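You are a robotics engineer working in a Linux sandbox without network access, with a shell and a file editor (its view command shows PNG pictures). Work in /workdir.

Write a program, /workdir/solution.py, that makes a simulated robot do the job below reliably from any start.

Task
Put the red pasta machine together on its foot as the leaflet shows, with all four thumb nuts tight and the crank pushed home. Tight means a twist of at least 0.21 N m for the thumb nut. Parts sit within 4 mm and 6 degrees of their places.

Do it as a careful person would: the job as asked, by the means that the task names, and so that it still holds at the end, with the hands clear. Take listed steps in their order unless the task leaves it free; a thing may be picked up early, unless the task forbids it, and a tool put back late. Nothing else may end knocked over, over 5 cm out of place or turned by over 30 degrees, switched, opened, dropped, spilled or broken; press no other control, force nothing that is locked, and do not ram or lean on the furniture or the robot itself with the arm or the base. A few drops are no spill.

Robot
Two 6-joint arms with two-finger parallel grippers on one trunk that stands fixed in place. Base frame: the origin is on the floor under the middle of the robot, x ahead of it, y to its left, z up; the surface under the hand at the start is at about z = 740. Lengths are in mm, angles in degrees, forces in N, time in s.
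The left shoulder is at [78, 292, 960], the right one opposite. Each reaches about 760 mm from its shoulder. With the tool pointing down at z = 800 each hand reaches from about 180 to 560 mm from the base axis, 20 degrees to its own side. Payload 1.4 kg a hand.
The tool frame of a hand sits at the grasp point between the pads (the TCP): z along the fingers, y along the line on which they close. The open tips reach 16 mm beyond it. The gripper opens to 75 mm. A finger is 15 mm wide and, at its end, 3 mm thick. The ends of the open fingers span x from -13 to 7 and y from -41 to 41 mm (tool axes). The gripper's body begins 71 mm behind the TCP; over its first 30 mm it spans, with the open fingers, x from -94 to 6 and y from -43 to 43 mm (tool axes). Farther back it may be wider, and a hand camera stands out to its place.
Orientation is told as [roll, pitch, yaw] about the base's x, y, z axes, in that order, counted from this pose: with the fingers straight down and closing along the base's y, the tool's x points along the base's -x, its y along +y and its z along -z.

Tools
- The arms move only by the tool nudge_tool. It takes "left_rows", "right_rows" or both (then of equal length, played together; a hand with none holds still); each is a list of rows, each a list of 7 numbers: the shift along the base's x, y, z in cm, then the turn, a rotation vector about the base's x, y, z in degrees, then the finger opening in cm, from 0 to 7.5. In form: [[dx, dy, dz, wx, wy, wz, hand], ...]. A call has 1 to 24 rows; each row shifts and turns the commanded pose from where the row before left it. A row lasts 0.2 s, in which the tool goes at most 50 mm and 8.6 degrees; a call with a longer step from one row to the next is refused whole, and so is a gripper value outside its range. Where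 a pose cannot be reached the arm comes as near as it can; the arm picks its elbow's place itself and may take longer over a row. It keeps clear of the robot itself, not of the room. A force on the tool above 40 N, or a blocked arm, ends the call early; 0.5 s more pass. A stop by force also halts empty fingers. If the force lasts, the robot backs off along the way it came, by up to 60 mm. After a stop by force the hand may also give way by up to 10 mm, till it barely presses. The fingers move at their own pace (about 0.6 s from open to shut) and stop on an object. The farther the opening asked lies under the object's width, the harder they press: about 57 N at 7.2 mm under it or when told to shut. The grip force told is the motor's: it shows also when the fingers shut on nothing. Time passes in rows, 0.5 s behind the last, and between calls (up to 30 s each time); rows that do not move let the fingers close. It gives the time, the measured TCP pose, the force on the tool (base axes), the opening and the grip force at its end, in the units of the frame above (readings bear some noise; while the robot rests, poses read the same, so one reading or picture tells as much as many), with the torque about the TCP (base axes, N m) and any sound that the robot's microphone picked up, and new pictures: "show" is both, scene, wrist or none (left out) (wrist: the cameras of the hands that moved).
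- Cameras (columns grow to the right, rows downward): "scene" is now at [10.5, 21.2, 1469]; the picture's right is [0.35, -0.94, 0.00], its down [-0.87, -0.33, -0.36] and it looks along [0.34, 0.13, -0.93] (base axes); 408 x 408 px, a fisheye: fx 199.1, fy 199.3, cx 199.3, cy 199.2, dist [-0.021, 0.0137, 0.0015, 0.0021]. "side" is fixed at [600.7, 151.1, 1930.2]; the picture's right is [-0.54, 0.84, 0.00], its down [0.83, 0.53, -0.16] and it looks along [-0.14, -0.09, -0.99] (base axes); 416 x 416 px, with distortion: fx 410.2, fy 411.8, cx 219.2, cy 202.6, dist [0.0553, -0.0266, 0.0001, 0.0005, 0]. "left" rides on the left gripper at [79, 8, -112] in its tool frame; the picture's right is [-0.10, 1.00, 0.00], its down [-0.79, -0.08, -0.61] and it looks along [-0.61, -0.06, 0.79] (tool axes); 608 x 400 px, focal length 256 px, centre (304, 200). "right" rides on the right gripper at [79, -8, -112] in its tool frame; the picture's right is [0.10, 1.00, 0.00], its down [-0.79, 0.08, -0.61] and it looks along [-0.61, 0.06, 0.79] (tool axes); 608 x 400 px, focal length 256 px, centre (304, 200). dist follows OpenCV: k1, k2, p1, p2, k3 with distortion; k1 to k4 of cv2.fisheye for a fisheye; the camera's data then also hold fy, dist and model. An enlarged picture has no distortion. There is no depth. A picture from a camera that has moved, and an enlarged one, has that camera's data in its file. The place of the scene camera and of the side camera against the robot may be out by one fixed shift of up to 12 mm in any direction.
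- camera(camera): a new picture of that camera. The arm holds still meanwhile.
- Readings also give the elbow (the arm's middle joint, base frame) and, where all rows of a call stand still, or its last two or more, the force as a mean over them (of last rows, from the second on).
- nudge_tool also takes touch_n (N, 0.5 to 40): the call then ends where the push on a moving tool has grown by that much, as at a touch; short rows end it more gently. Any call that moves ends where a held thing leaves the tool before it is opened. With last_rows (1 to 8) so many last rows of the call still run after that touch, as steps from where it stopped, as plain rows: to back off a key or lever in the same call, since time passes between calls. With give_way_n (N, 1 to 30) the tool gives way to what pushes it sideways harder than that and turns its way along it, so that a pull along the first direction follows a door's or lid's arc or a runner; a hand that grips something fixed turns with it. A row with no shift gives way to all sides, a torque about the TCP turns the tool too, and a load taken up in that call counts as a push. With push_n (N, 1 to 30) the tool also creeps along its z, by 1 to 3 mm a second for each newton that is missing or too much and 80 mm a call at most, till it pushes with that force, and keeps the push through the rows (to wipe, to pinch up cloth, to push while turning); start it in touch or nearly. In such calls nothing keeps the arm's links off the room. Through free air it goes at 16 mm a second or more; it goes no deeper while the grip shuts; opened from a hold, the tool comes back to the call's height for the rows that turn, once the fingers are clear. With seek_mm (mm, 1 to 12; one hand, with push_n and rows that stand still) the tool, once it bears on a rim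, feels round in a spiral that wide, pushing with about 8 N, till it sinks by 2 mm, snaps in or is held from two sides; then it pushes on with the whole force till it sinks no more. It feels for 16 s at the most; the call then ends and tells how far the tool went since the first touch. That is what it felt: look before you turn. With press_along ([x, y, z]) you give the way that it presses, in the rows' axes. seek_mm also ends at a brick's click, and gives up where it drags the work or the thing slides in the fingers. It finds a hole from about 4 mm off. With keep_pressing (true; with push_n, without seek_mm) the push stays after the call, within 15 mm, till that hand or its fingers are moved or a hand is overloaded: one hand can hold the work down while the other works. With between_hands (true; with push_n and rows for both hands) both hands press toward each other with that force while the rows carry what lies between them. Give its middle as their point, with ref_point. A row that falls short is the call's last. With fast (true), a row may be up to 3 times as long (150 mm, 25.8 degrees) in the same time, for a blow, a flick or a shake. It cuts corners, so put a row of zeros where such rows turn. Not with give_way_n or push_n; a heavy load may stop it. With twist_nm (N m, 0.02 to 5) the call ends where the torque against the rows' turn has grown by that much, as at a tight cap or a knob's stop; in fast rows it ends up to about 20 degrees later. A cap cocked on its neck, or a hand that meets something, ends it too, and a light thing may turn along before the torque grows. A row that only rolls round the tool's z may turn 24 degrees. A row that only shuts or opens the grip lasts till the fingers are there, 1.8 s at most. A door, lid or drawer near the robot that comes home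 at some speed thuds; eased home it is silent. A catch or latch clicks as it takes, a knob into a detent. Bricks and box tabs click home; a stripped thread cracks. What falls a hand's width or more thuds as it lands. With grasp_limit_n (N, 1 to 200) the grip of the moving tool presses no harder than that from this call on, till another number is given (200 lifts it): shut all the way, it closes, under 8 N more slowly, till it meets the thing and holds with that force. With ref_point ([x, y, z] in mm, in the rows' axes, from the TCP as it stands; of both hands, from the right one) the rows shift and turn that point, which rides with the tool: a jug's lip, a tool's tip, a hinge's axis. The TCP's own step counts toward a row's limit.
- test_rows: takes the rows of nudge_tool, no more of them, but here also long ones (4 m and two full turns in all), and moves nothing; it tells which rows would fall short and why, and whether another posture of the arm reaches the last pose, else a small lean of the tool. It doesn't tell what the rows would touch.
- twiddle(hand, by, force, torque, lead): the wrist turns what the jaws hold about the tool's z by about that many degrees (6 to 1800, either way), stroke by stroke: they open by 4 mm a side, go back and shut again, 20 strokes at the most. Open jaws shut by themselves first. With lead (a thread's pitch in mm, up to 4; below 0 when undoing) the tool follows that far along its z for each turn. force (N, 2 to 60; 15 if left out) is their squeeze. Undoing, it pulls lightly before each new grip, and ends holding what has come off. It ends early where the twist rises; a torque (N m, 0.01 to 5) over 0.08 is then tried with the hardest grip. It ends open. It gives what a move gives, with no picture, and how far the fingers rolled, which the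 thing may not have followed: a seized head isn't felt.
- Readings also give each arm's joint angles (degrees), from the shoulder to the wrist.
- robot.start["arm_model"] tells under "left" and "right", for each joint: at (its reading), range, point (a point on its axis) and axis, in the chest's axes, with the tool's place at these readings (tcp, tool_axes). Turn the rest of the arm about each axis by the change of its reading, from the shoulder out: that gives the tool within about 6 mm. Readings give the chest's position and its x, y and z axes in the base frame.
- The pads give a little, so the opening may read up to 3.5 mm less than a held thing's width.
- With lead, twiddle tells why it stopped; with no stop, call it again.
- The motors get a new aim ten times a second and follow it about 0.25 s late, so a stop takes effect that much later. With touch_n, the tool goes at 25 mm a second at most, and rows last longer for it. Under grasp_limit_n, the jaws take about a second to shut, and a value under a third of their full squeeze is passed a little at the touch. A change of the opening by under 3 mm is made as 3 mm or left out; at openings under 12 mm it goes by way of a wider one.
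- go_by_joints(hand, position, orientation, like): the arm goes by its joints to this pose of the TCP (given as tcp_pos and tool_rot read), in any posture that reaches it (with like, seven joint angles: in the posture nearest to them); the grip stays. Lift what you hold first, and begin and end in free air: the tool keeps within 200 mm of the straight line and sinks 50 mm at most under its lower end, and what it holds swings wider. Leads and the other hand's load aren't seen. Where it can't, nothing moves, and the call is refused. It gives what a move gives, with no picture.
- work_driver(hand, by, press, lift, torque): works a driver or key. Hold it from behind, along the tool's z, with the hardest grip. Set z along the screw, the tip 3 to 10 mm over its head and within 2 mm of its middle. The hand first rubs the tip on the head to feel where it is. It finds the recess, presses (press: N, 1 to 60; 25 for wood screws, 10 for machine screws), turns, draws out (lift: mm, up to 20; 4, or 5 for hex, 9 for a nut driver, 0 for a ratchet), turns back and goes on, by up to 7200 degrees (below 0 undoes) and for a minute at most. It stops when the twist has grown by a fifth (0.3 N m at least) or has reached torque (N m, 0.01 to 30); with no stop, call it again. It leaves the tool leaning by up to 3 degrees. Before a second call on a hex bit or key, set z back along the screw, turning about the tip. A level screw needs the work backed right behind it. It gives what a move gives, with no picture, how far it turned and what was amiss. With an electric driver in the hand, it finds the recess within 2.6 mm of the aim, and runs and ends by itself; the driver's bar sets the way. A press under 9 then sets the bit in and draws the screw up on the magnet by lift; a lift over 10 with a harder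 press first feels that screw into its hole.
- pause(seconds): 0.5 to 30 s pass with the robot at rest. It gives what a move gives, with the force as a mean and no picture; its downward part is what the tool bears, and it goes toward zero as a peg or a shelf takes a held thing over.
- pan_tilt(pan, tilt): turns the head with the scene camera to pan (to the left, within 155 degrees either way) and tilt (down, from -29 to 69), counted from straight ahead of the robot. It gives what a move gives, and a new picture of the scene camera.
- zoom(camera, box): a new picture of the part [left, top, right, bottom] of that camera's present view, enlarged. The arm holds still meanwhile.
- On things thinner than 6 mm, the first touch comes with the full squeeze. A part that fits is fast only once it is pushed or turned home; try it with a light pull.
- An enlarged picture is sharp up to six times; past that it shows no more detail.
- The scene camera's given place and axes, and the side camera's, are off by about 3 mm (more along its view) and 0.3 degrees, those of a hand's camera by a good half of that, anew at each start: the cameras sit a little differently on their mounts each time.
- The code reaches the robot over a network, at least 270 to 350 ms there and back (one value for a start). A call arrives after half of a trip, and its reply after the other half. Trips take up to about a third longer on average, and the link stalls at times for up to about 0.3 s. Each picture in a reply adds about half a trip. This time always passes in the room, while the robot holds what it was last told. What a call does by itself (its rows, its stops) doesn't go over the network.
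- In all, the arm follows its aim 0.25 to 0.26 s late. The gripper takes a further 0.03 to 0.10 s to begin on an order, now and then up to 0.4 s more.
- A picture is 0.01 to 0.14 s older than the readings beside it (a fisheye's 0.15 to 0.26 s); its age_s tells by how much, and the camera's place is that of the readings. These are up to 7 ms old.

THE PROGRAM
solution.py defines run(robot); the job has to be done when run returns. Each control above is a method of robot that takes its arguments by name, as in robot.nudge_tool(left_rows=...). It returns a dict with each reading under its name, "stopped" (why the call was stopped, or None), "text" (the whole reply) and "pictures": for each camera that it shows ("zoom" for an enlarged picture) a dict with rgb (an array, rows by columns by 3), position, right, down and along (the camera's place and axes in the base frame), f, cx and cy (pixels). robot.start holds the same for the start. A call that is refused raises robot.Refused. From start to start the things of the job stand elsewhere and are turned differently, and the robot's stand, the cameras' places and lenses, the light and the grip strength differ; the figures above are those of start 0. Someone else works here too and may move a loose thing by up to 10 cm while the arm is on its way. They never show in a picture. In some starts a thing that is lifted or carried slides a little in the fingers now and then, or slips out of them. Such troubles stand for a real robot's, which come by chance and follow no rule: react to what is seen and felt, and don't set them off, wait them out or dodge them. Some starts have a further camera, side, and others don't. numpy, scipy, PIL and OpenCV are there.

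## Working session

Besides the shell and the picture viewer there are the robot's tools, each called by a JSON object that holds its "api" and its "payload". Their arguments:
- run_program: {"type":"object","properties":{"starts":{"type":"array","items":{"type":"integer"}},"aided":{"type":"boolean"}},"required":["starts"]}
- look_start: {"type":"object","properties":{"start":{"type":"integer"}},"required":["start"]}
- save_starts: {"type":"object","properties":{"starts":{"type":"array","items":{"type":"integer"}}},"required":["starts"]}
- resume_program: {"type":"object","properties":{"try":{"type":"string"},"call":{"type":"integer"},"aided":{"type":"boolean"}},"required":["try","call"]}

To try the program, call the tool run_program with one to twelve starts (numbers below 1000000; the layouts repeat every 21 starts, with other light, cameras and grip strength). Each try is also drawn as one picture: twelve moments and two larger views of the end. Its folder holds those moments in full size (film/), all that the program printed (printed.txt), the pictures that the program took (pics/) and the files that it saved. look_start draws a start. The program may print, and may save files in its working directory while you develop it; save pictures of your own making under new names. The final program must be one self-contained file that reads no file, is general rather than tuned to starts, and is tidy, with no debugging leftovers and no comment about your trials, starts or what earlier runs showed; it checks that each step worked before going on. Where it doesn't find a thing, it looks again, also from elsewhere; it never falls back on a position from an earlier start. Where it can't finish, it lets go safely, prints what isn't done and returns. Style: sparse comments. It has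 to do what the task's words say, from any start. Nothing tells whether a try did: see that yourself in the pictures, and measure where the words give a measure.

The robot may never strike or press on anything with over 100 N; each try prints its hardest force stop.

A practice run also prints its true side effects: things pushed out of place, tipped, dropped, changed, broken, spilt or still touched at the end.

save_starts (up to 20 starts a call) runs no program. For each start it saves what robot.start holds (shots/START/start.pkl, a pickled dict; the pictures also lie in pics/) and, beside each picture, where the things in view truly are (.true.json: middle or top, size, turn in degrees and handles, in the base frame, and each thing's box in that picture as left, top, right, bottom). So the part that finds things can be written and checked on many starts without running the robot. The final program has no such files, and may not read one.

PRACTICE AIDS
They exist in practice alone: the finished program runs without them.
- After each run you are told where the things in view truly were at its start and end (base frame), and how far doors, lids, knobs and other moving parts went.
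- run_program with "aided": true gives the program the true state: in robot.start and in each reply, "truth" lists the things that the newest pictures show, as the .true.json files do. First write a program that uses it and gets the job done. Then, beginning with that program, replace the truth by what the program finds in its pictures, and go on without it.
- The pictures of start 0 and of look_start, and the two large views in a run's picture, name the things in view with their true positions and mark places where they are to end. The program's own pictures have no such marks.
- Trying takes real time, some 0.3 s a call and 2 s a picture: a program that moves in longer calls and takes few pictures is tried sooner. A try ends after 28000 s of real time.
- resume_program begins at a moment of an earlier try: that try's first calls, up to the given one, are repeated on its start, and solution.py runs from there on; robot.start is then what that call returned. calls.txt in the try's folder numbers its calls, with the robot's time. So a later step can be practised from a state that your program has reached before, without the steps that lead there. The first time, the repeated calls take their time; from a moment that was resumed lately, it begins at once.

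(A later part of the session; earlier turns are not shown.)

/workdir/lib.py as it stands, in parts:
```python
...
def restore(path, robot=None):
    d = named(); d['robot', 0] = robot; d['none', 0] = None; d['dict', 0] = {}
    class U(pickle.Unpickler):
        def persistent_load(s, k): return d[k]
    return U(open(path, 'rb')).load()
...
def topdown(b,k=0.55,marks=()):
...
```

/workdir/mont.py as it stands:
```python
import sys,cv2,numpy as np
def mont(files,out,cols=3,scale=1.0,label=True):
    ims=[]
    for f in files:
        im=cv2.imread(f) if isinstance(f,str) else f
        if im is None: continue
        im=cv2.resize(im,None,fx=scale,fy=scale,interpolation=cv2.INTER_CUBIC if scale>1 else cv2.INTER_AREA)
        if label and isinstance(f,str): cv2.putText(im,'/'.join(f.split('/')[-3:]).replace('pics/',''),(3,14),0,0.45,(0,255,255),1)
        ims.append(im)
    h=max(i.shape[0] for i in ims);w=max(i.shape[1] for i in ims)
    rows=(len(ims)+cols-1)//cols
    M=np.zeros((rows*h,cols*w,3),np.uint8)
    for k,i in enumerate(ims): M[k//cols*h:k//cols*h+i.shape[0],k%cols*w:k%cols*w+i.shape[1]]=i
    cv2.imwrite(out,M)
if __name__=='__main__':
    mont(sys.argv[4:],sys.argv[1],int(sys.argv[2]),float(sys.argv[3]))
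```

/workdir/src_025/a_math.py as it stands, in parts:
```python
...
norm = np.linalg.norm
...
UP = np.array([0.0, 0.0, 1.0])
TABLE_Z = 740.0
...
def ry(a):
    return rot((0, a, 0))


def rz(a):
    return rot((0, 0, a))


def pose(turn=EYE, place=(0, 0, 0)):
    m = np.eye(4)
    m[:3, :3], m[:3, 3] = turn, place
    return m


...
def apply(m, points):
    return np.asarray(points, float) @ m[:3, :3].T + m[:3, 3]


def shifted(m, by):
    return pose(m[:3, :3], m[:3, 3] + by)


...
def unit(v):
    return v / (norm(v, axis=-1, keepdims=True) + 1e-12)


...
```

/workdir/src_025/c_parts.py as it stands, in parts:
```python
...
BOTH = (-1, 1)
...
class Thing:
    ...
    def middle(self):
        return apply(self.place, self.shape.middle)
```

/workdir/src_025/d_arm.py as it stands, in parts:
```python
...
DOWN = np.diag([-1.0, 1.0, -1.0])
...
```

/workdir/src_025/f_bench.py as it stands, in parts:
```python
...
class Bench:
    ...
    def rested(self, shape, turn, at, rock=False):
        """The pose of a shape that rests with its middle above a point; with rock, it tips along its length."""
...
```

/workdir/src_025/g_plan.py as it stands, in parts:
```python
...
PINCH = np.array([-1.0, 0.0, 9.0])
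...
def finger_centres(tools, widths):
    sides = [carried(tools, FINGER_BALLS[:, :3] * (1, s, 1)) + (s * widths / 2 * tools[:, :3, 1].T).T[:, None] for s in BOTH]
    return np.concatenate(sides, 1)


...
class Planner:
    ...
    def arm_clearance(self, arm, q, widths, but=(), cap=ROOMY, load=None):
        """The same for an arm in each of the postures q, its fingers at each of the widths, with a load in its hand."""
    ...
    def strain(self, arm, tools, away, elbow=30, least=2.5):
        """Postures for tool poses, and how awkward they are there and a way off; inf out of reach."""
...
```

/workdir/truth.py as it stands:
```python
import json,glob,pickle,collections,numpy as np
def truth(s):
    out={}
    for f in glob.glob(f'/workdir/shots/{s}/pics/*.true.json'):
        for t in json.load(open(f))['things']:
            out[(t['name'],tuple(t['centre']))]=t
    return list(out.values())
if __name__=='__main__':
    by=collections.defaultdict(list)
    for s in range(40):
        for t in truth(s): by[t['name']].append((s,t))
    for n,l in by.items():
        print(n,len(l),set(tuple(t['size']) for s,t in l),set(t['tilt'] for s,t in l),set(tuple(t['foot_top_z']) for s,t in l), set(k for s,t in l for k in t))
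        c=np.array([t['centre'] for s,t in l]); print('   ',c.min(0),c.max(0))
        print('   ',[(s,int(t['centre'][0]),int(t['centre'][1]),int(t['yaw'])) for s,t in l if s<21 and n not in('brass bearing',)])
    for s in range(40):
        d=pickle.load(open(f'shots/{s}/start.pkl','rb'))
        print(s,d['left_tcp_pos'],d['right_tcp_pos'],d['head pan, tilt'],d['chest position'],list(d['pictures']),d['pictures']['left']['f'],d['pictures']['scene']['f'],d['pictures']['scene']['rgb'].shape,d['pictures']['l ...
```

```bash
cd /workdir; export OMP_NUM_THREADS=1 OPENBLAS_NUM_THREADS=1; ls runs/025_start39/ck* runs/025_start26/ck* | tr '\n' ' '; cat > t_x.py <<'E'
from lib import *
ims=[]
for f in ('runs/025_start39/ck_0011.pk','runs/025_start26/ck_0045.pk'):
    J=restore(f);J=J if isinstance(J,Job) else J['job']
    ims.append(topdown(J.bench,0.95));print([(t.kind,t.middle().round(),t.place[:3,1].round(2),t.place[:3,2].round(2)) for t in J.bench.things if t.kind=='scraper'],J.bench.walls,J.bench.fixtures['leaflet'].place[:3,3])
cv2.imwrite('v/a.png',np.vstack([i[:450] for i in ims]))
E
python t_x.py
```

```text
runs/025_start26/ck_0011.pk runs/025_start26/ck_0030.pk runs/025_start26/ck_0033.pk runs/025_start26/ck_0035.pk runs/025_start26/ck_0072.pk runs/025_start26/ck_0096.pk runs/025_start26/ck_0116.pk runs/025_start26/ck_0141.pk runs/025_start26/ck_0170.pk runs/025_start26/ck_0198.pk runs/025_start26/ck_0211.pk runs/025_start26/ck_0220.pk runs/025_start26/ck_0229.pk runs/025_start26/ck_0238.pk runs/025_start26/ck_0247.pk runs/025_start26/ck_0256.pk runs/025_start26/ck_0265.pk runs/025_start26/ck_0274.pk runs/025_start26/ck_0283.pk runs/025_start26/ck_0292.pk runs/025_start26/ck_0301.pk runs/025_start26/ck_0310.pk runs/025_start26/ck_0319.pk runs/025_start26/ck_0328.pk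 runs/025_start26/ck_0337.pk runs/025_start26/ck_0346.pk runs/025_start26/ck_0355.pk runs/025_start26/cks.txt runs/025_start39/ck_0011.pk runs/025_start39/ck_0035.pk runs/025_start39/ck_0039.pk runs/025_start39/ck_0078.pk runs/025_start39/ck_0103.pk runs/025_start39/ck_0127.pk runs/025_start39/ck_0154.pk runs/025_start39/ck_0167.pk runs/025_start39/ck_0176.pk runs/025_start39/ck_0185.pk runs/025_start39/ck_0194.pk runs/025_start39/ck_0203.pk runs/025_start39/ck_0212.pk runs/025_start39/ck_0221.pk runs/025_start39/ck_0230.pk runs/025_start39/ck_0239.pk runs/025_start39/ck_0248.pk runs/025_start39/ck_0257.pk runs/025_start39/ck_0266.pk runs/025_start39/ck_0275.pk runs/025_start39/ck_0284.pk runs/025_start39/ck_0293.pk runs/025_start39/ck_0302.pk runs/025_start39/ck_0311.pk runs/025_start39/cks.txt [('scraper', array([741.,   1., 747.]), array([-0.24,  0.97,  0.  ]), array([-0., -0.,  1.])), ('scraper', array([ 517., -272.,  753.]), array([-0.97, -0.25,  0.09]), array([0.09, 0.01, 1.  ]))] [(array([ 1., -0.,  0.]), np.float64(848.4496563211777)), (array([0., 1., 0.]), np.float64(577.4596520056452))] [662.71 325.7  740.26]Traceback (most recent call last):
  File "/workdir/t_x.py", line 4, in <module>
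    J=restore(f);J=J if isinstance(J,Job) else J['job']
  File "/workdir/lib.py", line 36, in restore
    return U(open(path, 'rb')).load()
             ~~~~^^^^^^^^^^^^
FileNotFoundError: [Errno 2] No such file or directory: 'runs/025_start26/ck_0045.pk'
```

View /workdir/v/a.png

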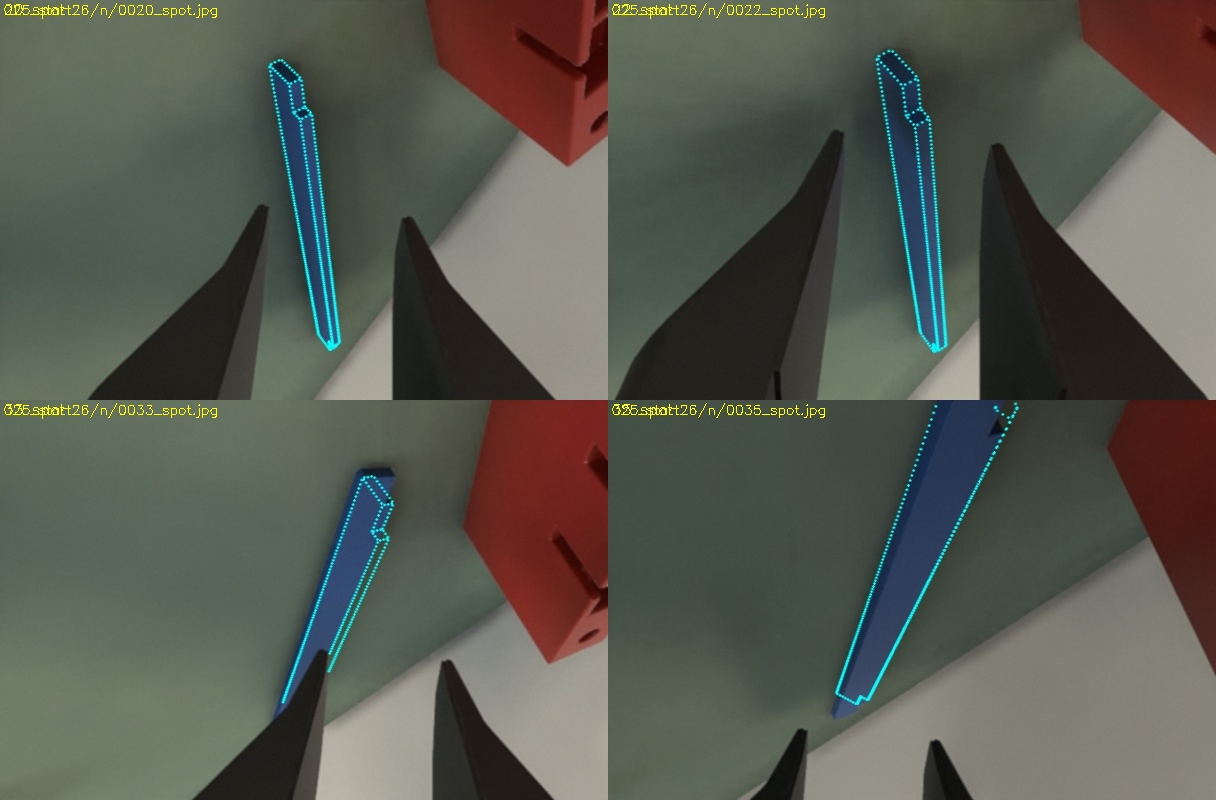

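```bash
cd /workdir; export OMP_NUM_THREADS=1 OPENBLAS_NUM_THREADS=1; sed -i 's/ck_0045/ck_0072/' t_x.py; python t_x.py
```

```text
[('scraper', array([741.,   1., 747.]), array([-0.24,  0.97,  0.  ]), array([-0., -0.,  1.])), ('scraper', array([ 517., -272.,  753.]), array([-0.97, -0.25,  0.09]), array([0.09, 0.01, 1.  ]))] [(array([ 1., -0.,  0.]), np.float64(848.4496563211777)), (array([0., 1., 0.]), np.float64(577.4596520056452))] [662.71 325.7  740.26]
[('scraper', array([ 760., -152.,  737.]), array([-0.6 ,  0.8 , -0.03]), array([0.51, 0.41, 0.75])), ('scraper', array([ 532., -190.,  754.]), array([-0.93,  0.37,  0.08]), array([ 0.07, -0.03,  1.  ]))] [(array([ 1., -0.,  0.]), np.float64(837.9250225312919)), (array([0., 1., 0.]), np.float64(581.0664113442327))] [629.25 263.67 740.63]
```

View /workdir/v/a.png

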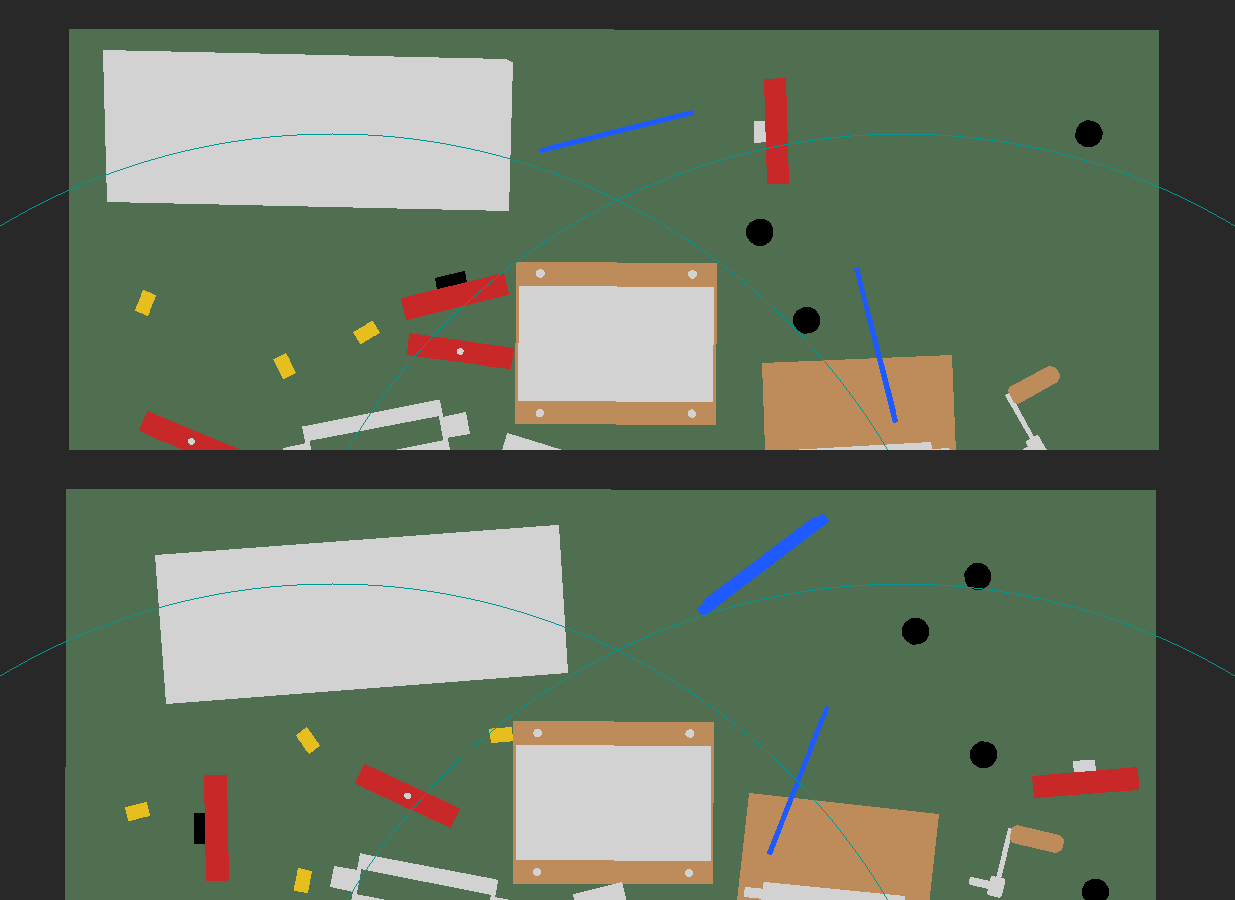

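```bash
cd /workdir; cat src/f_bench.py | sed -n 1,261p
```

```text
# ---------------------------------------------------------------- what stands on the table

FRAMES = ('dial frame', 'crank frame')
PARTS = {'dial frame': 1, 'crank frame': 1, 'chute': 1, 'scraper': 2, 'bearing': 4, 'roller': 2, 'yoke': 2, 'nut': 4,
         'hopper': 1, 'crank': 1}
MAIN_MATERIAL = {'dial frame': RED, 'crank frame': RED, 'yoke': RED, 'bearing': BRASS, 'scraper': BLUE, 'crank': WOOD,
                 'chute': PALE, 'hopper': PALE, 'roller': PALE, 'nut': BLACK}
# After how many degrees about the upright a part looks the same again.
PERIOD = {'scraper': 180, 'bearing': 180, 'roller': 180, 'yoke': 180, 'hopper': 180, 'nut': 30}
# The ways a part can lie, the usual one first.
FRAME_RESTS = [EYE, rx(90), rx(-70), rx(180), ry(90)]
RESTS = {'dial frame': FRAME_RESTS, 'crank frame': FRAME_RESTS, 'chute': [EYE, ry(90), ry(206)],
         'scraper': [EYE, ry(90), ry(180)], 'bearing': [EYE, rx(90), ry(90), rx(180)], 'roller': [EYE],
         'yoke': [EYE, rx(90), rx(168)], 'nut': [EYE, rx(180), rx(90)], 'hopper': [EYE, rx(180), ry(70)],
         'crank': [ry(-90), ry(90)]}


def nearest_rest(thing):
    return max(RESTS[thing.kind], key=lambda rest: rest[2] @ thing.place[2, :3])


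def levelled(thing):
    """The turn of a part that lies flat about as this one does."""
    rest = nearest_rest(thing)
    return rz(yaw_of(thing.place[:3, :3] @ rest.T)) @ rest


class Sighting:
    def __init__(self, view, kind, place, fit):
        area, agreement, self.shown, _ = view.match(SHAPES[kind], [place], 0)[0]
        self.kind, self.place, self.fit, self.quality, self.agreement = kind, place, fit, fit.quality, agreement
        self.score, self.outline = area * fit.quality, fit.count * (fit.quality - 0.55) / view.scale(fit.centre)
        self.worth, self.sharp = self.score + 6 * self.outline, fit.quality > 0.62 and self.outline > 8 and agreement > -0.4
        self.good = agreement > 0.2 and fit.quality > 0.52 and agreement + fit.quality > 0.95 and self.shown > 0.12


class Bench:
    """The table, the walls beside it and the things on it."""

    def __init__(self):
        self.things, self.phantoms, self.fixtures, self.walls, self.table = [], [], {}, [], None

    @property
    def foot(self):
        return self.fixtures['foot']

    def bodies(self, but=()):
        return [t.body() for t in [*self.fixtures.values(), *self.things] if t not in but]

    def missing(self):
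        kinds = [t.kind for t in self.things]
        short = [kind for kind, count in PARTS.items() if kinds.count(kind) < count]
        return list(dict.fromkeys([*FRAMES, *short])) if set(short) & set(FRAMES) else short

    def on_table(self, points, margin=0.0):
        place, half = self.table
        return (np.abs(apply(inv(place), points)[..., :2]) < half - margin).all(-1)

    def floor(self, points):
        """The height of what a thing would rest on, under each point."""
        if 'rack' not in self.fixtures:
            return np.full(points.shape[:-1], TABLE_Z)
        board = SHAPES['rack'].pieces[0].high
        return TABLE_Z + board[2] * (np.abs(apply(inv(self.fixtures['rack'].place), points)) < board)[..., :2].all(-1)

    def rested(self, shape, turn, at, rock=False):
        """The pose of a shape that rests with its middle above a point; with rock, it tips along its length."""
        places = []
        for tip in np.arange(-14, 15, 1.0) if rock else [0]:
            tipped = rot(unit(np.cross(UP, turn[:, 1])) * tip) @ turn
            place = pose(tipped, np.r_[at[:2], 0] - tipped @ shape.middle)
            points = apply(place, shape.at if rock else shape.corners)
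            lift = np.max((self.floor(points) if rock else TABLE_Z) - points[:, 2])
            places.append((lift, shifted(place, lift * UP)))
        return min(places, key=lambda p: p[0])[1]

    def near_rack(self, shape, place):
        return self.floor(apply(place, shape.at[::4])).max() > TABLE_Z

    def slid(self, view, shape, place, shift, rise=0.001):
        """The place moved so that it shifts by so many pixels: over the table, and by the share rise up or down."""
        middle = apply(place, shape.middle)
        ray = view.rays(view.pixels(middle) + shift)
        weighted = ray / (1, 1, rise ** 2)
        return shifted(place, view.eye + ray * (weighted @ (middle - view.eye)) / (weighted @ ray) - middle)

    def sight(self, view, kind, place, screens, sway=0.0):
        """Settles a guess at a part on the picture's edges and rates it; sway is the camera's doubt in height."""
        shape = SHAPES[kind]
        middle = apply(place, shape.middle)
        raised = shifted(place, view.ground(view.pixels(middle), middle[2] + 8) - middle)
        loose = kind in ('scraper', 'roller') and self.near_rack(shape, raised)
        place = raised if loose else place
        first, tilt = int(np.clip(4 * view.scale(place[:3, 3]), 6, 14)), 0.3 + sway / 2
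        for _ in range(1 + loose):
            if loose:
                level = rot(np.cross(UP, place[:3, 1]) * np.degrees(place[2, 1])) @ place[:3, :3]
                pixel = view.pixels(apply(place, shape.middle))
                for _ in range(2):
                    place = self.rested(shape, level, view.ground(pixel, apply(place, shape.middle)[2]), True)
            doubt = spread(rz(yaw_of(place)), 6, 6, 0.3 + sway * (1 + loose), tilt + 3 * loose,
                           tilt + 10 * loose * (kind == 'scraper'), 8)
            fit = view.fit([(shape, place)], doubt, screens, reaches=(first, first * 2 // 3, 4))
            place = fit.motion @ place
        return Sighting(view, kind, place, fit)

    def settle(self, view, kind, place, screens, doubt):
        """The same for a part whose place is known within some mm."""
        first = int(np.clip(1.5 * doubt * view.scale(place[:3, 3]), 6, 16))
        tilt = 0.3 * doubt + 4 * (kind == 'scraper')
        covariance = spread(rz(yaw_of(place)), doubt, doubt, 0.5 * doubt, 0.3 * doubt, tilt, doubt)
        fit = view.fit([(SHAPES[kind], place)], covariance, screens, reaches=(first, first * 2 // 3, 5, 4))
        return Sighting(view, kind, fit.motion @ place, fit)

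    def refind(self, view, thing, screens, doubt):
        """The best sighting of a part that lies within some mm of where it was, and at about the same height."""
        starts, height = [thing.place], thing.middle()[2]
        for reach, step in ((4.5, 0), (2, 1), (1.5, 0.6), (1, 0.3))[:4 if doubt > 3 else 2]:
            middle = apply(starts[-1], thing.shape.middle)
            places = [nudged(starts[-1], np.r_[0, 0, 0, yaw * UP], middle) for yaw in np.unique(np.array([-1, 0, 1]) * step * doubt)]
            (*_, shift), best = max(zip(view.match(thing.shape, places, reach * doubt), places), key=lambda r: r[0][0] * (1 + r[0][1]))
            starts.append(self.slid(view, thing.shape, best, shift, 0.25))
        ray = unit(apply(starts[-1], thing.shape.middle) - view.eye)
        starts += [shifted(starts[-1], s * 0.8 * doubt * ray / max(-ray[2], 0.4)) for s in BOTH]
        return max((self.settle(view, thing.kind, start, screens, doubt) for start in starts),
                   key=lambda s: s.worth - 0.06 * abs(s.worth) * ((apply(s.place, thing.shape.middle)[2] - height) / doubt) ** 2)

    def in_machine(self, thing):
        return thing.middle()[2] > TABLE_Z + 35 and (np.abs(apply(inv(self.foot.place), thing.middle())[:2]) < (88, 108)).all()

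    def search(self, view, kind, turns, pixel, reach, screens, sway=0.0, tries=3):
        """The best sightings of a part in one of these turns, near a pixel."""
        shape = SHAPES[kind]
        height = apply(self.rested(shape, turns[0], UP), shape.middle)[2]
        places = [self.rested(shape, turn, view.ground(pixel, height)) for turn in turns]
        ranked = sorted(zip(view.match(shape, places, reach), places), key=lambda r: -r[0][0])
        chosen = []
        for (area, agreement, _, shift), place in ranked:
            if len(chosen) < tries and area > 0.6 * ranked[0][0][0] and agreement > 0.15 and all(
                    norm(offset(place, other)[3:]) > 20 for other, _ in chosen):
                chosen.append((place, self.slid(view, shape, place, shift)))
        return [self.sight(view, kind, place, screens, sway) for _, place in chosen]

    def turns(self, kind, rest):
        step = min(30.0, 420 / SHAPES[kind].radius)
        period = PERIOD.get(kind, 360) if rest[2, 2] ** 2 > 0.99 else 360
        return [rz(yaw) @ rest for yaw in np.linspace(0, period, int(period / step), endpoint=False)]

    def prepare(self, view, screens):
        """Sets a picture up for finding parts: only the table counts, and not what is known on it."""
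        view.classify()
        y, x = np.mgrid[:view.size[1]:4, :view.size[0]:4]
        within = self.on_table(view.ground(np.dstack([x, y]), TABLE_Z + 4), 2)
        within = cv2.resize(np.uint8(within), tuple(view.size), interpolation=cv2.INTER_NEAREST)
        view.hidden |= (within == 0) & (view.like[RED] < 0) & (view.like[BLUE] < 0)
        view.hide([body for body in screens if body[0] is not SHAPES['rack']])
        if 'rack' in self.fixtures:
            board = np.zeros_like(view.hidden)
            view.paint(board, self.fixtures['rack'].body(), 1)
            view.like[WOOD][cv2.dilate(board, np.ones((5, 5), np.uint8)) > 0] = 0

    def discover(self, view, screens=(), sway=0.0, fallen=False):
        """Adds the missing parts that a picture shows; with fallen, also those that lie in another way."""
        screens = list(screens)
        self.prepare(view, self.bodies() + screens)
        found = []
        for material in dict.fromkeys(MAIN_MATERIAL.values()):
            spent = np.zeros_like(view.hidden)
            for _ in range(14):
                kinds = [k for k in self.missing() if MAIN_MATERIAL[k] == material]
                mask = np.uint8((view.like[material] > 0.2) & (view.hidden + spent == 0))
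                count, labels, stats, centres = cv2.connectedComponentsWithStats(
                    cv2.morphologyEx(mask, cv2.MORPH_OPEN, np.ones((3, 3), np.uint8)))
                if count < 2 or not kinds:
                    break
                blob = 1 + np.argmax(stats[1:, cv2.CC_STAT_AREA])
                if stats[blob, cv2.CC_STAT_AREA] < 40 * view.scale(view.ground(centres[blob])) ** 2:
                    break
                sightings = [s for kind in kinds for rest in RESTS[kind][:None if fallen else 1]
                             for s in self.search(view, kind, self.turns(kind, rest), centres[blob],
                                                  0.7 * SHAPES[kind].radius + 5, self.bodies() + screens, sway)]
                if globals().get('DEBUG'): print(material, view.ground(centres[blob]), stats[blob, 4], [(s.kind, round(s.agreement, 2), round(s.quality, 2), round(s.shown, 2), round(s.score)) for s in sightings])  # DEBUG
                least = (0.55 if material == BLACK else 0.3) * bool(fallen or sway)
                sightings = [s for s in sightings if s.good and s.shown > least and self.room_for(s)]
                if sightings:
                    best = max(sightings, key=lambda s: s.score)
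                    found.append(Thing(best.kind, best.place))
                    found[-1].sighting = best
                    self.things.append(found[-1])
                    view.hide([found[-1].body()])
                    view.hidden |= cv2.dilate(view.hidden, np.ones((7, 7), np.uint8)) & (labels == blob)
                else:
                    spent[labels == blob] = 1
        if any(t.kind in FRAMES for t in found):
            self.tell_frames_apart(view, [t for t in found if t.kind in FRAMES], screens)
        return found

    def room_for(self, sighting):
        points = apply(sighting.place, SHAPES[sighting.kind].at[::3])
        others = [body for body in self.bodies() if body[0] is not SHAPES['rack']]
        if any(t.kind == sighting.kind and norm(t.middle() - sighting.fit.centre) < 12 for t in self.phantoms):
            return False
        return self.on_table(points.mean(0)) and all(np.mean(s.distance(apply(inv(p), points)) < -2) < 0.2 for s, p in others)

    def find_fixture(self, view, kind, near, reach, yaws):
        shape = SHAPES[kind]
        for _ in range(2):
            places = [self.rested(shape, rz(yaw), near) for yaw in yaws]
            (_, agreement, _, shift), place = max(zip(view.match(shape, places, reach), places), key=lambda r: r[0][0])
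            place, reach = self.slid(view, shape, place, shift), 30
            near = apply(place, shape.middle)
        free = 10 if kind == 'foot' else 0.5
        fit = view.fit([(shape, place)], spread(EYE, 10, 10, free, 0.3, 0.3, 4), self.bodies(), reaches=(14, 9, 6, 4, 4))
        if agreement > 0.2 and fit.quality > 0.35:
            self.fixtures[kind] = Thing(kind, fit.motion @ place)
            self.fixtures[kind].sighting = (agreement, fit.quality)

    def find_table(self, view):
        green = cv2.morphologyEx(np.uint8(view.like[GREEN] > 0.6), cv2.MORPH_OPEN, np.ones((9, 9), np.uint8))
        _, labels, stats, _ = cv2.connectedComponentsWithStats(green)
        y, x = np.nonzero(labels == 1 + np.argmax(stats[1:, cv2.CC_STAT_AREA]))
        points = view.ground(np.c_[x, y][::7])
        centre, _, yaw = cv2.minAreaRect(np.float32(points[:, :2]))
        place = pose(rz((yaw + 45) % 90 - 45), (*centre, TABLE_Z))
        half = np.abs(apply(inv(place), points))[:, :2].max(0)
        self.table = place, half
        self.walls = [(place[:3, i], place[:3, i] @ place[:3, 3] + half[i]) for i in (0, 1)]

    def survey(self, view):
        """Reads the first picture of the whole table. The foot's known height sets the camera right."""
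        self.find_table(view.classify())
        self.prepare(view, [])
        self.find_fixture(view, 'foot', self.table[0][:3, 3], 300, np.arange(-30, 31, 3))
        if 'foot' not in self.fixtures:
            raise Trouble('the foot is not in sight')
        level = pose(rz(yaw_of(self.foot.place)), (*self.foot.place[:2, 3], TABLE_Z + FOOT_HEIGHT))
        view.place, self.foot.place = level @ inv(self.foot.place) @ view.place, level
        self.find_table(view)
        for kind, yaws in (('leaflet', np.arange(-20, 21, 2)), ('rack', np.arange(-45, 46, 3))):
            view.hide(self.bodies())
            self.find_fixture(view, kind, self.table[0][:3, 3] + (200 * (kind == 'leaflet'), 0, 0), 450, yaws)
        self.discover(view)

    def tell_frames_apart(self, view, frames, screens):
        """The side frames differ only in their boss, which may face away; evidence for kind and side adds up."""
        self.prepare(view, [*self.bodies(frames), *screens])
        for frame in frames:
            others = [*self.bodies([frame]), *screens]
            seen = [self.settle(view, kind, frame.place @ pose(rz(a)), others, 2) for kind in FRAMES for a in (0, 180)]
            log('     frames', [(round(s.score), round(s.outline), round(yaw_of(s.place))) for s in seen])  # DEBUG
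            if any(s.good for s in seen):
                frame.evidence += np.reshape([s.worth for s in seen], (2, 2)) * view.scale(frame.middle())
        both = [t for t in self.things if t.kind in FRAMES]
        orders = [kinds for kinds in itertools.permutations((0, 1), len(both))
                  if all(FRAMES[k] == t.kind for k, t in zip(kinds, both) if t.fitted)]
        for k, frame in zip(max(orders, key=lambda kinds: sum(t.evidence[k].max() for k, t in zip(kinds, both))), both):
            flip = not frame.fitted and frame.evidence[k, 1] > frame.evidence[k, 0]
            frame.become(FRAMES[k], frame.place @ pose(rz(180 * flip)))
            frame.evidence = np.roll(frame.evidence, int(flip), 1)
```

```bash
cd /workdir; cat src/h_eyes.py
```

```text
# ---------------------------------------------------------------- looking

class Eyes:
    """Takes pictures and reads from them where the arms, the machine and the parts are."""

    def __init__(self, robot, bench, arms):
        self.robot, self.bench, self.arms = robot, bench, arms
        self.whole, self.head_shift = None, np.eye(4)

    def overview(self):
        """The whole table through the head camera, enlarged piece by piece."""
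        whole = self.whole = self.robot.pan_tilt(pan=0, tilt=55)['pictures']['scene']
        pixels = to_pixels(whole, [(x, y, TABLE_Z) for x in (215, 500, 870) for y in (-700, 0, 700)])
        low, high, tile = pixels.min(0), pixels.max(0), whole['rgb'].shape[1] / 5
        xs, ys = (np.linspace(a, b - tile, int(np.ceil((b - a) / (0.9 * tile) - 0.1))) for a, b in zip(low, high))
        tiles = [self.robot.zoom(camera='scene', box=[*map(float, (x, y, x + tile, y + tile))])['pictures']['zoom']
                 for x in xs for y in ys]
        return View(stitched(whole, tiles), picture_place(whole))

    def survey(self):
        view = self.overview()
        told = view.place
        self.bench.survey(view)
        self.head_shift = view.place @ inv(told)

    def look(self, arm, points=None, margin=12.0):
        """A picture from a hand's camera, enlarged to the points if there are any."""
        size = arm.lens.size
        low, high = np.zeros(2), size
        if points is not None:
            arm.lens.place = arm.camera()
            pixels, margin = arm.lens.pixels(points), margin * arm.lens.scale(points.mean(0))
            low, high = (pixels.min(0) - margin).clip(0, size), (pixels.max(0) + margin).clip(0, size)
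        span = size * np.clip(((high - low) / size).max(), 0.2, 1)
        low = ((low + high - span) / 2).clip(0, size - span)
        picture = self.robot.zoom(camera=arm.name, box=[*map(float, low), *map(float, low + span)])['pictures']['zoom']
        return View(picture, arm.camera())

    def machine(self, but=None):
        return [self.bench.foot.body()] + [t.body() for t in self.bench.things if t.fitted and t is not but]

    def loose(self, arm, also=None):
        return [t.body() for t in self.bench.things if not t.fitted or t is also] + arm.gripper()

    def anchor(self, arm, view, but=None):
        """Sets the arm's error right by the machine in a picture; tells whether that worked."""
        bodies, screens = self.machine(but), self.loose(arm, but)
        centre = self.bench.foot.middle()
        doubt = 4 * arm.doubt(centre) + spread(EYE, 1, 1, 1, 0.3, 0.3, 0.3)
        off = np.sqrt(np.trace(doubt[:3, :3])) / 2
        first = int(np.clip(2.5 * off * view.scale(centre), 7, 16))
        fit = view.fit(bodies, doubt, screens, reaches=(first, first * 2 // 3, 5, 4))
        if off > 6:
            shifts = itertools.product(range(-51, 52, 17), repeat=2)
            others = [view.fit(bodies, doubt, screens, pose(EYE, view.place[:3, :2] @ s), (16, 16, 11, 7, 4)) for s in shifts]
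            fit = max([fit] + others, key=lambda f: (f.quality - 0.3) * f.count)
        if fit.quality < 0.72:
            others = [view.fit(bodies, doubt, screens, shifted(fit.motion, s * step), (14, 9, 5, 4))
                      for step in (view.place[:3, :3] * (4, 4, 7)).T for s in BOTH]
            fit = max([fit] + others, key=lambda f: f.quality + 0.04 * (f is fit))
        self.note(view, 'anchor', fit, bodies, screens)  # DEBUG
        if fit.quality < (0.55 if off > 6 else 0.4) or fit.count < (900 if off > 6 else 150):
            arm.error_cov = arm.error_cov + np.diag(arm.ERROR_SIGMAS ** 2) / 8 * (fit.count > 900 and off < 20)
            return False
        arm.learn(lambda error: arm.camera(error=error), inv(fit.motion) @ view.place, centre, fit.information)
        view.place = inv(fit.motion) @ view.place
        return True

    def glance(self, point):
        """The machine round a point through the head camera, whose place is set right by it."""
        at, half = to_pixels(self.whole, apply(inv(self.head_shift), point)), self.whole['rgb'].shape[1] / 12
        picture = self.robot.zoom(camera='scene', box=[*map(float, at - half), *map(float, at + half)])['pictures']['zoom']
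        view = View(picture, self.head_shift @ picture_place(picture))
        view.balls = np.array([(*apply(links[int(k)], centre), radius) for links in (arm.links() for arm in self.arms)
                               for k, *centre, radius in ARM_BALLS])
        screens = self.loose(self.arms[0]) + self.arms[1].gripper()
        fit = view.fit(self.machine(), spread(EYE, 2, 2, 2, 0.3, 0.3, 0.3), screens, reaches=(7, 5, 4))
        self.note(view, 'glance', fit, self.machine(), screens)  # DEBUG
        if fit.quality > 0.4 and fit.count > 200:
            self.head_shift, view.place = inv(fit.motion) @ self.head_shift, inv(fit.motion) @ view.place
        return view

    def gauge_fingers(self, arm, view):
        """Learns how the camera sits on the hand from the fingers in its picture."""
        place_of = lambda error: nudged(arm.mount, error[9:15])
        view.place, fingers = place_of(arm.error), arm.gripper(np.eye(4))[:2]
        fit = view.fit(fingers, spread(EYE, 2.5, 2.5, 2.5, 0.25, 0.25, 0.25), reaches=(16, 12, 8, 5, 4))
        self.note(view, 'fingers', fit, fingers, [])  # DEBUG
        if fit.quality > 0.3:
            arm.learn(place_of, inv(fit.motion) @ view.place, fit.centre, fit.information, (0.6, 0.5))

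    def level(self, arm, view, thing, fit):
        """A part that lies flat on the table tells how high and how upright the camera is."""
        flat = self.bench.rested(thing.shape, levelled(thing), thing.middle())
        off = offset(flat, thing.place)
        if norm(off[3:]) < 4 and abs(off[2]) < 14 and not self.bench.near_rack(thing.shape, thing.place):
            planar = fit.information[:, [0, 1, 5]]
            information = fit.information - planar @ np.linalg.solve(planar[[0, 1, 5]] + 1e-4 * EYE, planar.T)
            seen = flat @ inv(thing.place) @ view.place
            arm.learn(lambda error: arm.camera(error=error), seen, thing.middle(), information, (1.2, 0.8))
            thing.place, view.place = arm.camera() @ inv(view.place) @ thing.place, arm.camera()

    def spot(self, arm, thing, doubt, trusting=True, again=True):
        """Finds a loose part afresh within some mm of where it was; tells whether it is there.

        A part that is hidden from here can only be taken on trust."""
        bench = self.bench
        if bench.in_machine(thing):
            return self.fix(arm, thing)
        view = self.look(arm, apply(thing.place, thing.shape.corners), 12 + 2 * doubt)
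        screens = bench.bodies([thing]) + arm.gripper()
        if not view.shows(thing.body(), screens):
            self.anchor(arm, self.look(arm))
            return trusting
        bench.prepare(view, screens)
        seen = bench.refind(view, thing, screens, doubt)
        seen.good |= seen.sharp
        if doubt > 3 and (thing.upset or not seen.good or seen.quality < 0.62):
            others = [s for rest in RESTS[thing.kind] for s in bench.search(
                view, thing.kind, bench.turns(thing.kind, rest), view.pixels(thing.middle()), 30, screens, 3)]
            log('     others', [(round(s.score), round(s.outline), s.good, s.place[2, :3]) for s in [seen] + others])  # DEBUG
            seen = max([seen] + others, key=lambda s: s.good * (1e4 + s.worth * (1.15 if s is seen else 1)))
        self.note_sighting(view, thing, [seen], screens)  # DEBUG
        if seen.good:
            thing.place, thing.upset = seen.place, False
            if doubt > 3:
                self.level(arm, view, thing, seen.fit)
                if thing.kind in FRAMES:
                    bench.tell_frames_apart(view, [thing], arm.gripper())
        elif again and doubt > 3 and self.anchor(arm, self.look(arm)):
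            return self.spot(arm, thing, doubt, trusting, False)
        return seen.good

    def weigh(self, views, thing, start, covariance, screens, first=10):
        """Fits a part from a start in one or two pictures: how much speaks for the outcome, the fit and the place."""
        fit = views[0].fit([(thing.shape, start)], covariance, screens, np.eye(4), (first, first * 2 // 3, 5, 4), *views[1:])
        place, rating = fit.motion @ start, 6 * (fit.quality - 0.4) * fit.count / views[0].scale(fit.centre)
        if MAIN_MATERIAL[thing.kind] in (RED, BRASS, BLUE):
            rating += sum(view.classify().colour_fit((thing.shape, place), screens) for view in views) * min(1, 20 / thing.shape.radius) ** 0.5
        return rating, fit, place

    def gauge_load(self, arm, view, slip=1.0, head=None):
        """Measures how the part sits in the hand; tells whether it is there, as far as can be seen."""
        thing, tool = arm.held, view.place @ inv(arm.camera()) @ arm.tool()
        screens, pinch, across = arm.gripper(tool) + self.bench.bodies([thing]), apply(tool, PINCH), tool[:3, 1]
        reach = lever(apply(tool @ arm.last_seen, thing.shape.middle) - pinch)
        doubt = reach @ spread(tool, 2.5 * slip, 1.2, 2.5 * slip, 1.5 * slip, 4 * slip, 1.5 * slip) @ reach.T
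        views, first = [view] + [head] * bool(head), int(np.clip(3 * slip * view.scale(pinch), 6, 18))
        if not any(view.shows((thing.shape, tool @ arm.last_seen), screens, 0.1) for view in views):
            log('     load hidden')  # DEBUG
            return True
        rating, fit, place = self.weigh(views, thing, tool @ arm.last_seen, doubt, screens, first)
        for _ in range(3):
            down = unit(np.cross(across, place[:3, np.argmax((thing.shape.high - thing.shape.low) * (1 - np.abs(across @ place[:3, :3])))]))
            slides, turns = [(3, 0), (0, 3)], (5, 10, 16) * bool(head)
            if fit.quality < 0.66:
                slides, turns = slides + [(8, 0), (14, 0), (20, 0), (0, 8), (6, 4), (6, -4)], (5, 10, 16, 24, 33, 45, 60)
            twists = [np.r_[s * (a * np.cross(down, across) + b * down), 0, 0, 0] for s in BOTH for a, b in slides if a < thing.shape.radius / 2]
            twists += [np.r_[0, 0, 0, s * a * across] for s in BOTH for a in turns]
            starts = [nudged(place, twist, pinch) for twist in twists] + [tool @ arm.as_taken]
            other = max((self.weigh(views, thing, start, doubt, screens, max(first, 12)) for start in starts), key=lambda o: o[0])
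            if other[1].quality < 0.5 or other[0] < rating * (1.01 if head or other[1].quality > fit.quality + 0.04 else 1.15):
                break
            rating, fit, place = other
        self.note(view, 'load', Fit(place @ inv(tool @ arm.last_seen), apply(tool @ arm.last_seen, thing.shape.middle), 0, fit.quality, fit.count), [(thing.shape, tool @ arm.last_seen)], screens)  # DEBUG
        if head: overlay(head, 'headload', [([(thing.shape, place)], (255, 255, 0))], screens)  # DEBUG
        if fit.quality < 0.4:
            return False
        # in_hand also takes up what the picture tells of the hand's place beyond the arm's error.
        arm.last_seen, arm.in_hand = inv(tool) @ place, inv(arm.tool()) @ place
        arm.carry()
        return True

    def fix(self, arm, thing, least=0.5):
        """Finds a part in or on the machine near where it is thought to be, with two cameras; tells whether it is there."""
        view = self.look(arm, apply(thing.place, thing.shape.corners), 40)
        self.anchor(arm, view)
        views, screens = [view, self.glance(thing.middle())], self.bench.bodies([thing]) + arm.gripper()
        rating, fit, place = self.weigh(views, thing, thing.place, spread(EYE, 1.2, 1.2, 1.5, 1, 1, 1), screens)
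        for size in (8, 5, 3):
            if fit.quality > 0.66:
                break
            turns = np.clip(size * 70 / thing.shape.radius * np.array([1, 2, 1]), 0, 35)
            starts = [nudged(place, RANDOM.normal(size=6) * np.r_[size, size, size, turns], apply(place, thing.shape.middle))
                      for _ in range(30)]
            doubt = spread(EYE, 5, 5, 5, 5, 8, 5)
            rough = sorted((self.weigh(views[1:], thing, start, doubt, screens, 12) for start in starts), key=lambda r: -r[0])
            other = max((self.weigh(views, thing, r[2], doubt, screens, 16) for r in rough[:8]), key=lambda r: r[0])
            rating, fit, place = other if other[0] > rating + 0.25 * abs(rating) else (rating, fit, place)
        self.note(view, 'fix', Fit(place @ inv(thing.place), thing.middle(), 0, fit.quality, fit.count), [thing.body()], screens)  # DEBUG
        overlay(views[1], 'headfix', [([(thing.shape, place)], (255, 255, 0))], screens)  # DEBUG
        if fit.quality > least:
            thing.place = place
        return fit.quality > least

    def find_fallen(self, arm, thing, place):
        """Looks for a part that has left the hand over the machine; tells whether it lies there."""
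        for fall in (3, 15, 30, 50, 75):
            thing.place = shifted(place, -fall * UP)
            if self.bench.in_machine(thing) and self.fix(arm, thing, 0.6):
                return True
        return False

    def check_seat(self, arm, thing, seat):
        """Looks at a part that has been let go; tells whether it sits as it should."""
        thing.place, thing.fitted = seat, False
        if not self.fix(arm, thing):
            raise Lost(thing)
        if misfit(thing, seat) < 1:
            thing.place, thing.fitted = seat, True
        return thing.fitted

    def gauge_stud(self, arm, seat):
        """A nut's seat, set right by the tip of its stud, which has play in the yoke."""
        view = self.look(arm, apply(seat, SHAPES['nut'].corners), 32)
        self.anchor(arm, view)
        fit = view.fit([(SHAPES['stud'], seat)], spread(EYE, 0.8, 0.8, 0.12, 0.01, 0.01, 0.01),
                       self.machine()[1:] + self.loose(arm), reaches=(12, 8, 5, 4))
        self.note(view, 'stud', fit, [(SHAPES['stud'], seat)], self.machine()[1:] + self.loose(arm))  # DEBUG
        return shifted(seat, fit.twist[:3] * (fit.quality > 0.6))

    def gauge_nut(self, arm, nut, seat):
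        """Measures how high a nut stands on its stud; tells whether it is seen there."""
        view = self.look(arm, apply(nut.place, nut.shape.corners), 60)
        self.anchor(arm, view, nut)
        screens = self.bench.bodies([nut]) + arm.gripper()
        fits = [view.fit([(nut.shape, seat)], spread(EYE, 0.5, 0.5, 4, 0.7, 0.7, 10), screens, shifted(np.eye(4), z * UP), (7, 5, 4))
                for z in (0, 2, 4, 6)]
        fit = max(fits, key=lambda f: f.quality)
        self.note(view, 'nut', fit, [(nut.shape, seat)], screens)  # DEBUG
        if fit.quality > 0.55:
            nut.place = shifted(seat, np.clip(0.3 * (nut.place - seat)[2, 3] + 0.7 * fit.twist[2], 0, 8) * UP)
        return fit.quality > 0.55

    def gauge_crank(self, arm, crank, seat):
        """Measures how far the crank stands out and how it hangs."""
        view = self.look(arm, apply(seat, crank.shape.corners), 40)
        self.anchor(arm, view, crank)
        views, screens = [view, self.glance(crank.middle())], self.bench.bodies([crank]) + arm.gripper()
        starts = [seat @ pose(rx(3) @ ry(a), (0, -out, 0.8)) for a in range(-24, 25, 6) for out in (2.5, 6, 10)]
        doubt = spread(seat, 2, 2.5, 0.6, 1.5, 4, 1)
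        _, fit, place = max((self.weigh(views, crank, start, doubt, screens) for start in starts), key=lambda r: r[0])
        self.note(view, 'crank', Fit(place @ inv(seat), crank.middle(), 0, fit.quality, fit.count), [(crank.shape, seat)], screens)  # DEBUG
        overlay(views[1], 'headcrank', [([(crank.shape, place)], (255, 255, 0))], screens)  # DEBUG
        if fit.quality < 0.5:
            raise Lost(crank)
        crank.place = place
        log('   crank', offset(inv(seat) @ crank.place, np.eye(4)), true_of('crank', crank.middle()))  # DEBUG
        return offset(inv(seat) @ crank.place, np.eye(4))

    def find_missing(self, view, screens, sway=0.0):
        for fallen in (False, True):
            if self.bench.missing():
                found = self.bench.discover(view, screens, sway, fallen)
                for thing in found:
                    thing.upset = thing.unproven = True
                log('   found', [(t.kind, t.middle(), t.place[2, :3]) for t in found], 'missing', self.bench.missing())  # DEBUG
        overlay(view, 'review', [(self.bench.bodies(), (255, 255, 0))], screens)  # DEBUG

    def review(self, view):
        """Forgets the loose parts that a picture doesn't show where they were."""
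        bench = self.bench
        for thing in [t for t in bench.things if not t.fitted and not bench.in_machine(t)]:
            others = bench.bodies([thing])
            if view.inside(view.pixels(thing.middle()), 20):
                bench.prepare(view, others)
                seen = bench.settle(view, thing.kind, thing.place, others, 3)
                if seen.shown > 0.5 and not seen.good:
                    log('   forgot', thing.kind, thing.middle(), seen.agreement, seen.quality)  # DEBUG
                    bench.things.remove(thing)

    def look_round(self, arm):
        """Looks for the missing parts through a hand's camera, enlarging its picture piece by piece."""
        self.anchor(arm, self.look(arm))
        for corner in itertools.product((0, 0.275, 0.55), (0.1, 0.55)):
            box = np.r_[corner, np.add(corner, 0.45)] * np.tile(arm.lens.size, 2)
            view = View(self.robot.zoom(camera=arm.name, box=box.tolist())['pictures']['zoom'], arm.camera())
            self.find_missing(view, arm.gripper(), 4)

    def look_over(self):
        view = self.overview()
        fit = view.fit(self.machine(), spread(EYE, 10, 10, 10, 0.4, 0.4, 0.4), reaches=(6, 4, 4),
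                       start=inv(self.head_shift))
        view.place = inv(fit.motion) @ view.place
        self.review(view)
        self.find_missing(view, [])
```

```bash
cd /workdir; export OMP_NUM_THREADS=1 OPENBLAS_NUM_THREADS=1; cat > t_far.py <<'E'
from lib import *
import lib
def case(f,flat=None):
    J=restore(f);J=J if isinstance(J,Job) else J['job']
    t=max((t for t in J.bench.things if t.kind=='scraper'),key=lambda t:t.middle()[0]);t.failures=[]
    if flat is not None: t.place=J.bench.rested(t.shape,rz(flat[2]+90)@ry(90),np.array([flat[0],flat[1],0.]))
    return J,t
def scan(J,t,leaf=True,elbow=27):
    b,P=J.bench,J.planner
    keep=dict(b.fixtures); things=b.things; b.things=[t]+[x for x in things if x.fitted]
    if not leaf: del b.fixtures['leaflet']
    out=[]
    for arm in J.arms:
        end=min((apply(t.place,(0,s*70,7.5)) for s in BOTH),key=lambda p:norm(p[:2]-(60,300*arm.side)))
        head=np.degrees(np.arctan2(end[1]-300*arm.side,end[0]-60))
        tools=[];par=[]
        for hy in range(-40,41,10):
          for L in range(20,76,4):
            for roll in range(0,360,10):
              R=rz(head+hy)@ry(-L)@DOWN@rz(roll)
              T=pose(R,end-R@PINCH);w=30
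              low=finger_centres(T[None],np.array([w]))[0][:,2].min()-1.5
              T=shifted(T,(TABLE_Z+0.5-low)*UP);tools.append(T);par.append((hy,L,roll))
        tools=np.array(tools);par=np.array(par)
        q,c=P.strain(arm,tools,20*UP,elbow,2);i=np.flatnonzero(np.isfinite(c))
        if len(i):
            room=P.arm_clearance(arm,q[i],[30],[t],6)
            for k,r in zip(i,room):
                y=tools[k][:3,1];tilt=np.degrees(np.arcsin(abs(y[2])));yaw=90-np.degrees(np.arccos(abs(unit(y*(1,1,0))@t.place[:3,1])))
                if r>-3: out.append((round(tilt),round(yaw),arm.name,par[k].tolist(),round(q[k,2]),round(r,1)))
    b.fixtures=keep;b.things=things
    print('dist',norm(end[:2]-(60,300*arm.side)).round(),len(out))
    for lim in (12,25,40):
        print(lim,sorted([o for o in out if o[0]<=lim],key=lambda o:o[1])[:3])
if __name__=='__main__':
    J,t=case('runs/025_start39/ck_0011.pk');scan(J,t);scan(J,t,False)
    J,t=case('runs/025_start26/ck_0072.pk',(752,-155,-51));print(t.place[:3,1]);scan(J,t)
E
time python t_far.py
```

```text
dist 736.0 49
12 []
25 []
40 []
dist 736.0 177
12 []
25 [(24, 9, 'left', [-30, 56, 30], 32, np.float64(3.5)), (23, 17, 'left', [-20, 52, 30], 29, np.float64(3.5)), (24, 19, 'left', [-20, 56, 30], 42, np.float64(3.5))]
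40 [(39, 0, 'left', [20, 40, 260], 29, np.float64(-0.9)), (37, 1, 'left', [-20, 52, 50], 41, np.float64(3.5)), (32, 2, 'left', [-30, 56, 40], 38, np.float64(3.5))]
[-0.63  0.78  0.  ]
dist 678.0 460
12 [(7, 61, 'right', [0, 44, 10], 36, np.float64(3.5)), (7, 61, 'right', [0, 48, 10], 48, np.float64(3.5)), (8, 62, 'right', [0, 52, 10], 57, np.float64(3.5))]
25 [(24, 15, 'right', [-20, 40, 40], 29, np.float64(1.9)), (24, 25, 'right', [-10, 40, 40], 30, np.float64(-0.0)), (22, 51, 'right', [40, 48, 330], 28, np.float64(3.5))]
40 [(35, 0, 'right', [-30, 48, 50], 53, np.float64(-1.7)), (31, 0, 'right', [10, 32, 260], 37, np.float64(3.5)), (35, 0, 'right', [10, 36, 260], 49, np.float64(0.9))]
real	0m3.973s
user	0m3.853s
sys	0m0.088s
```

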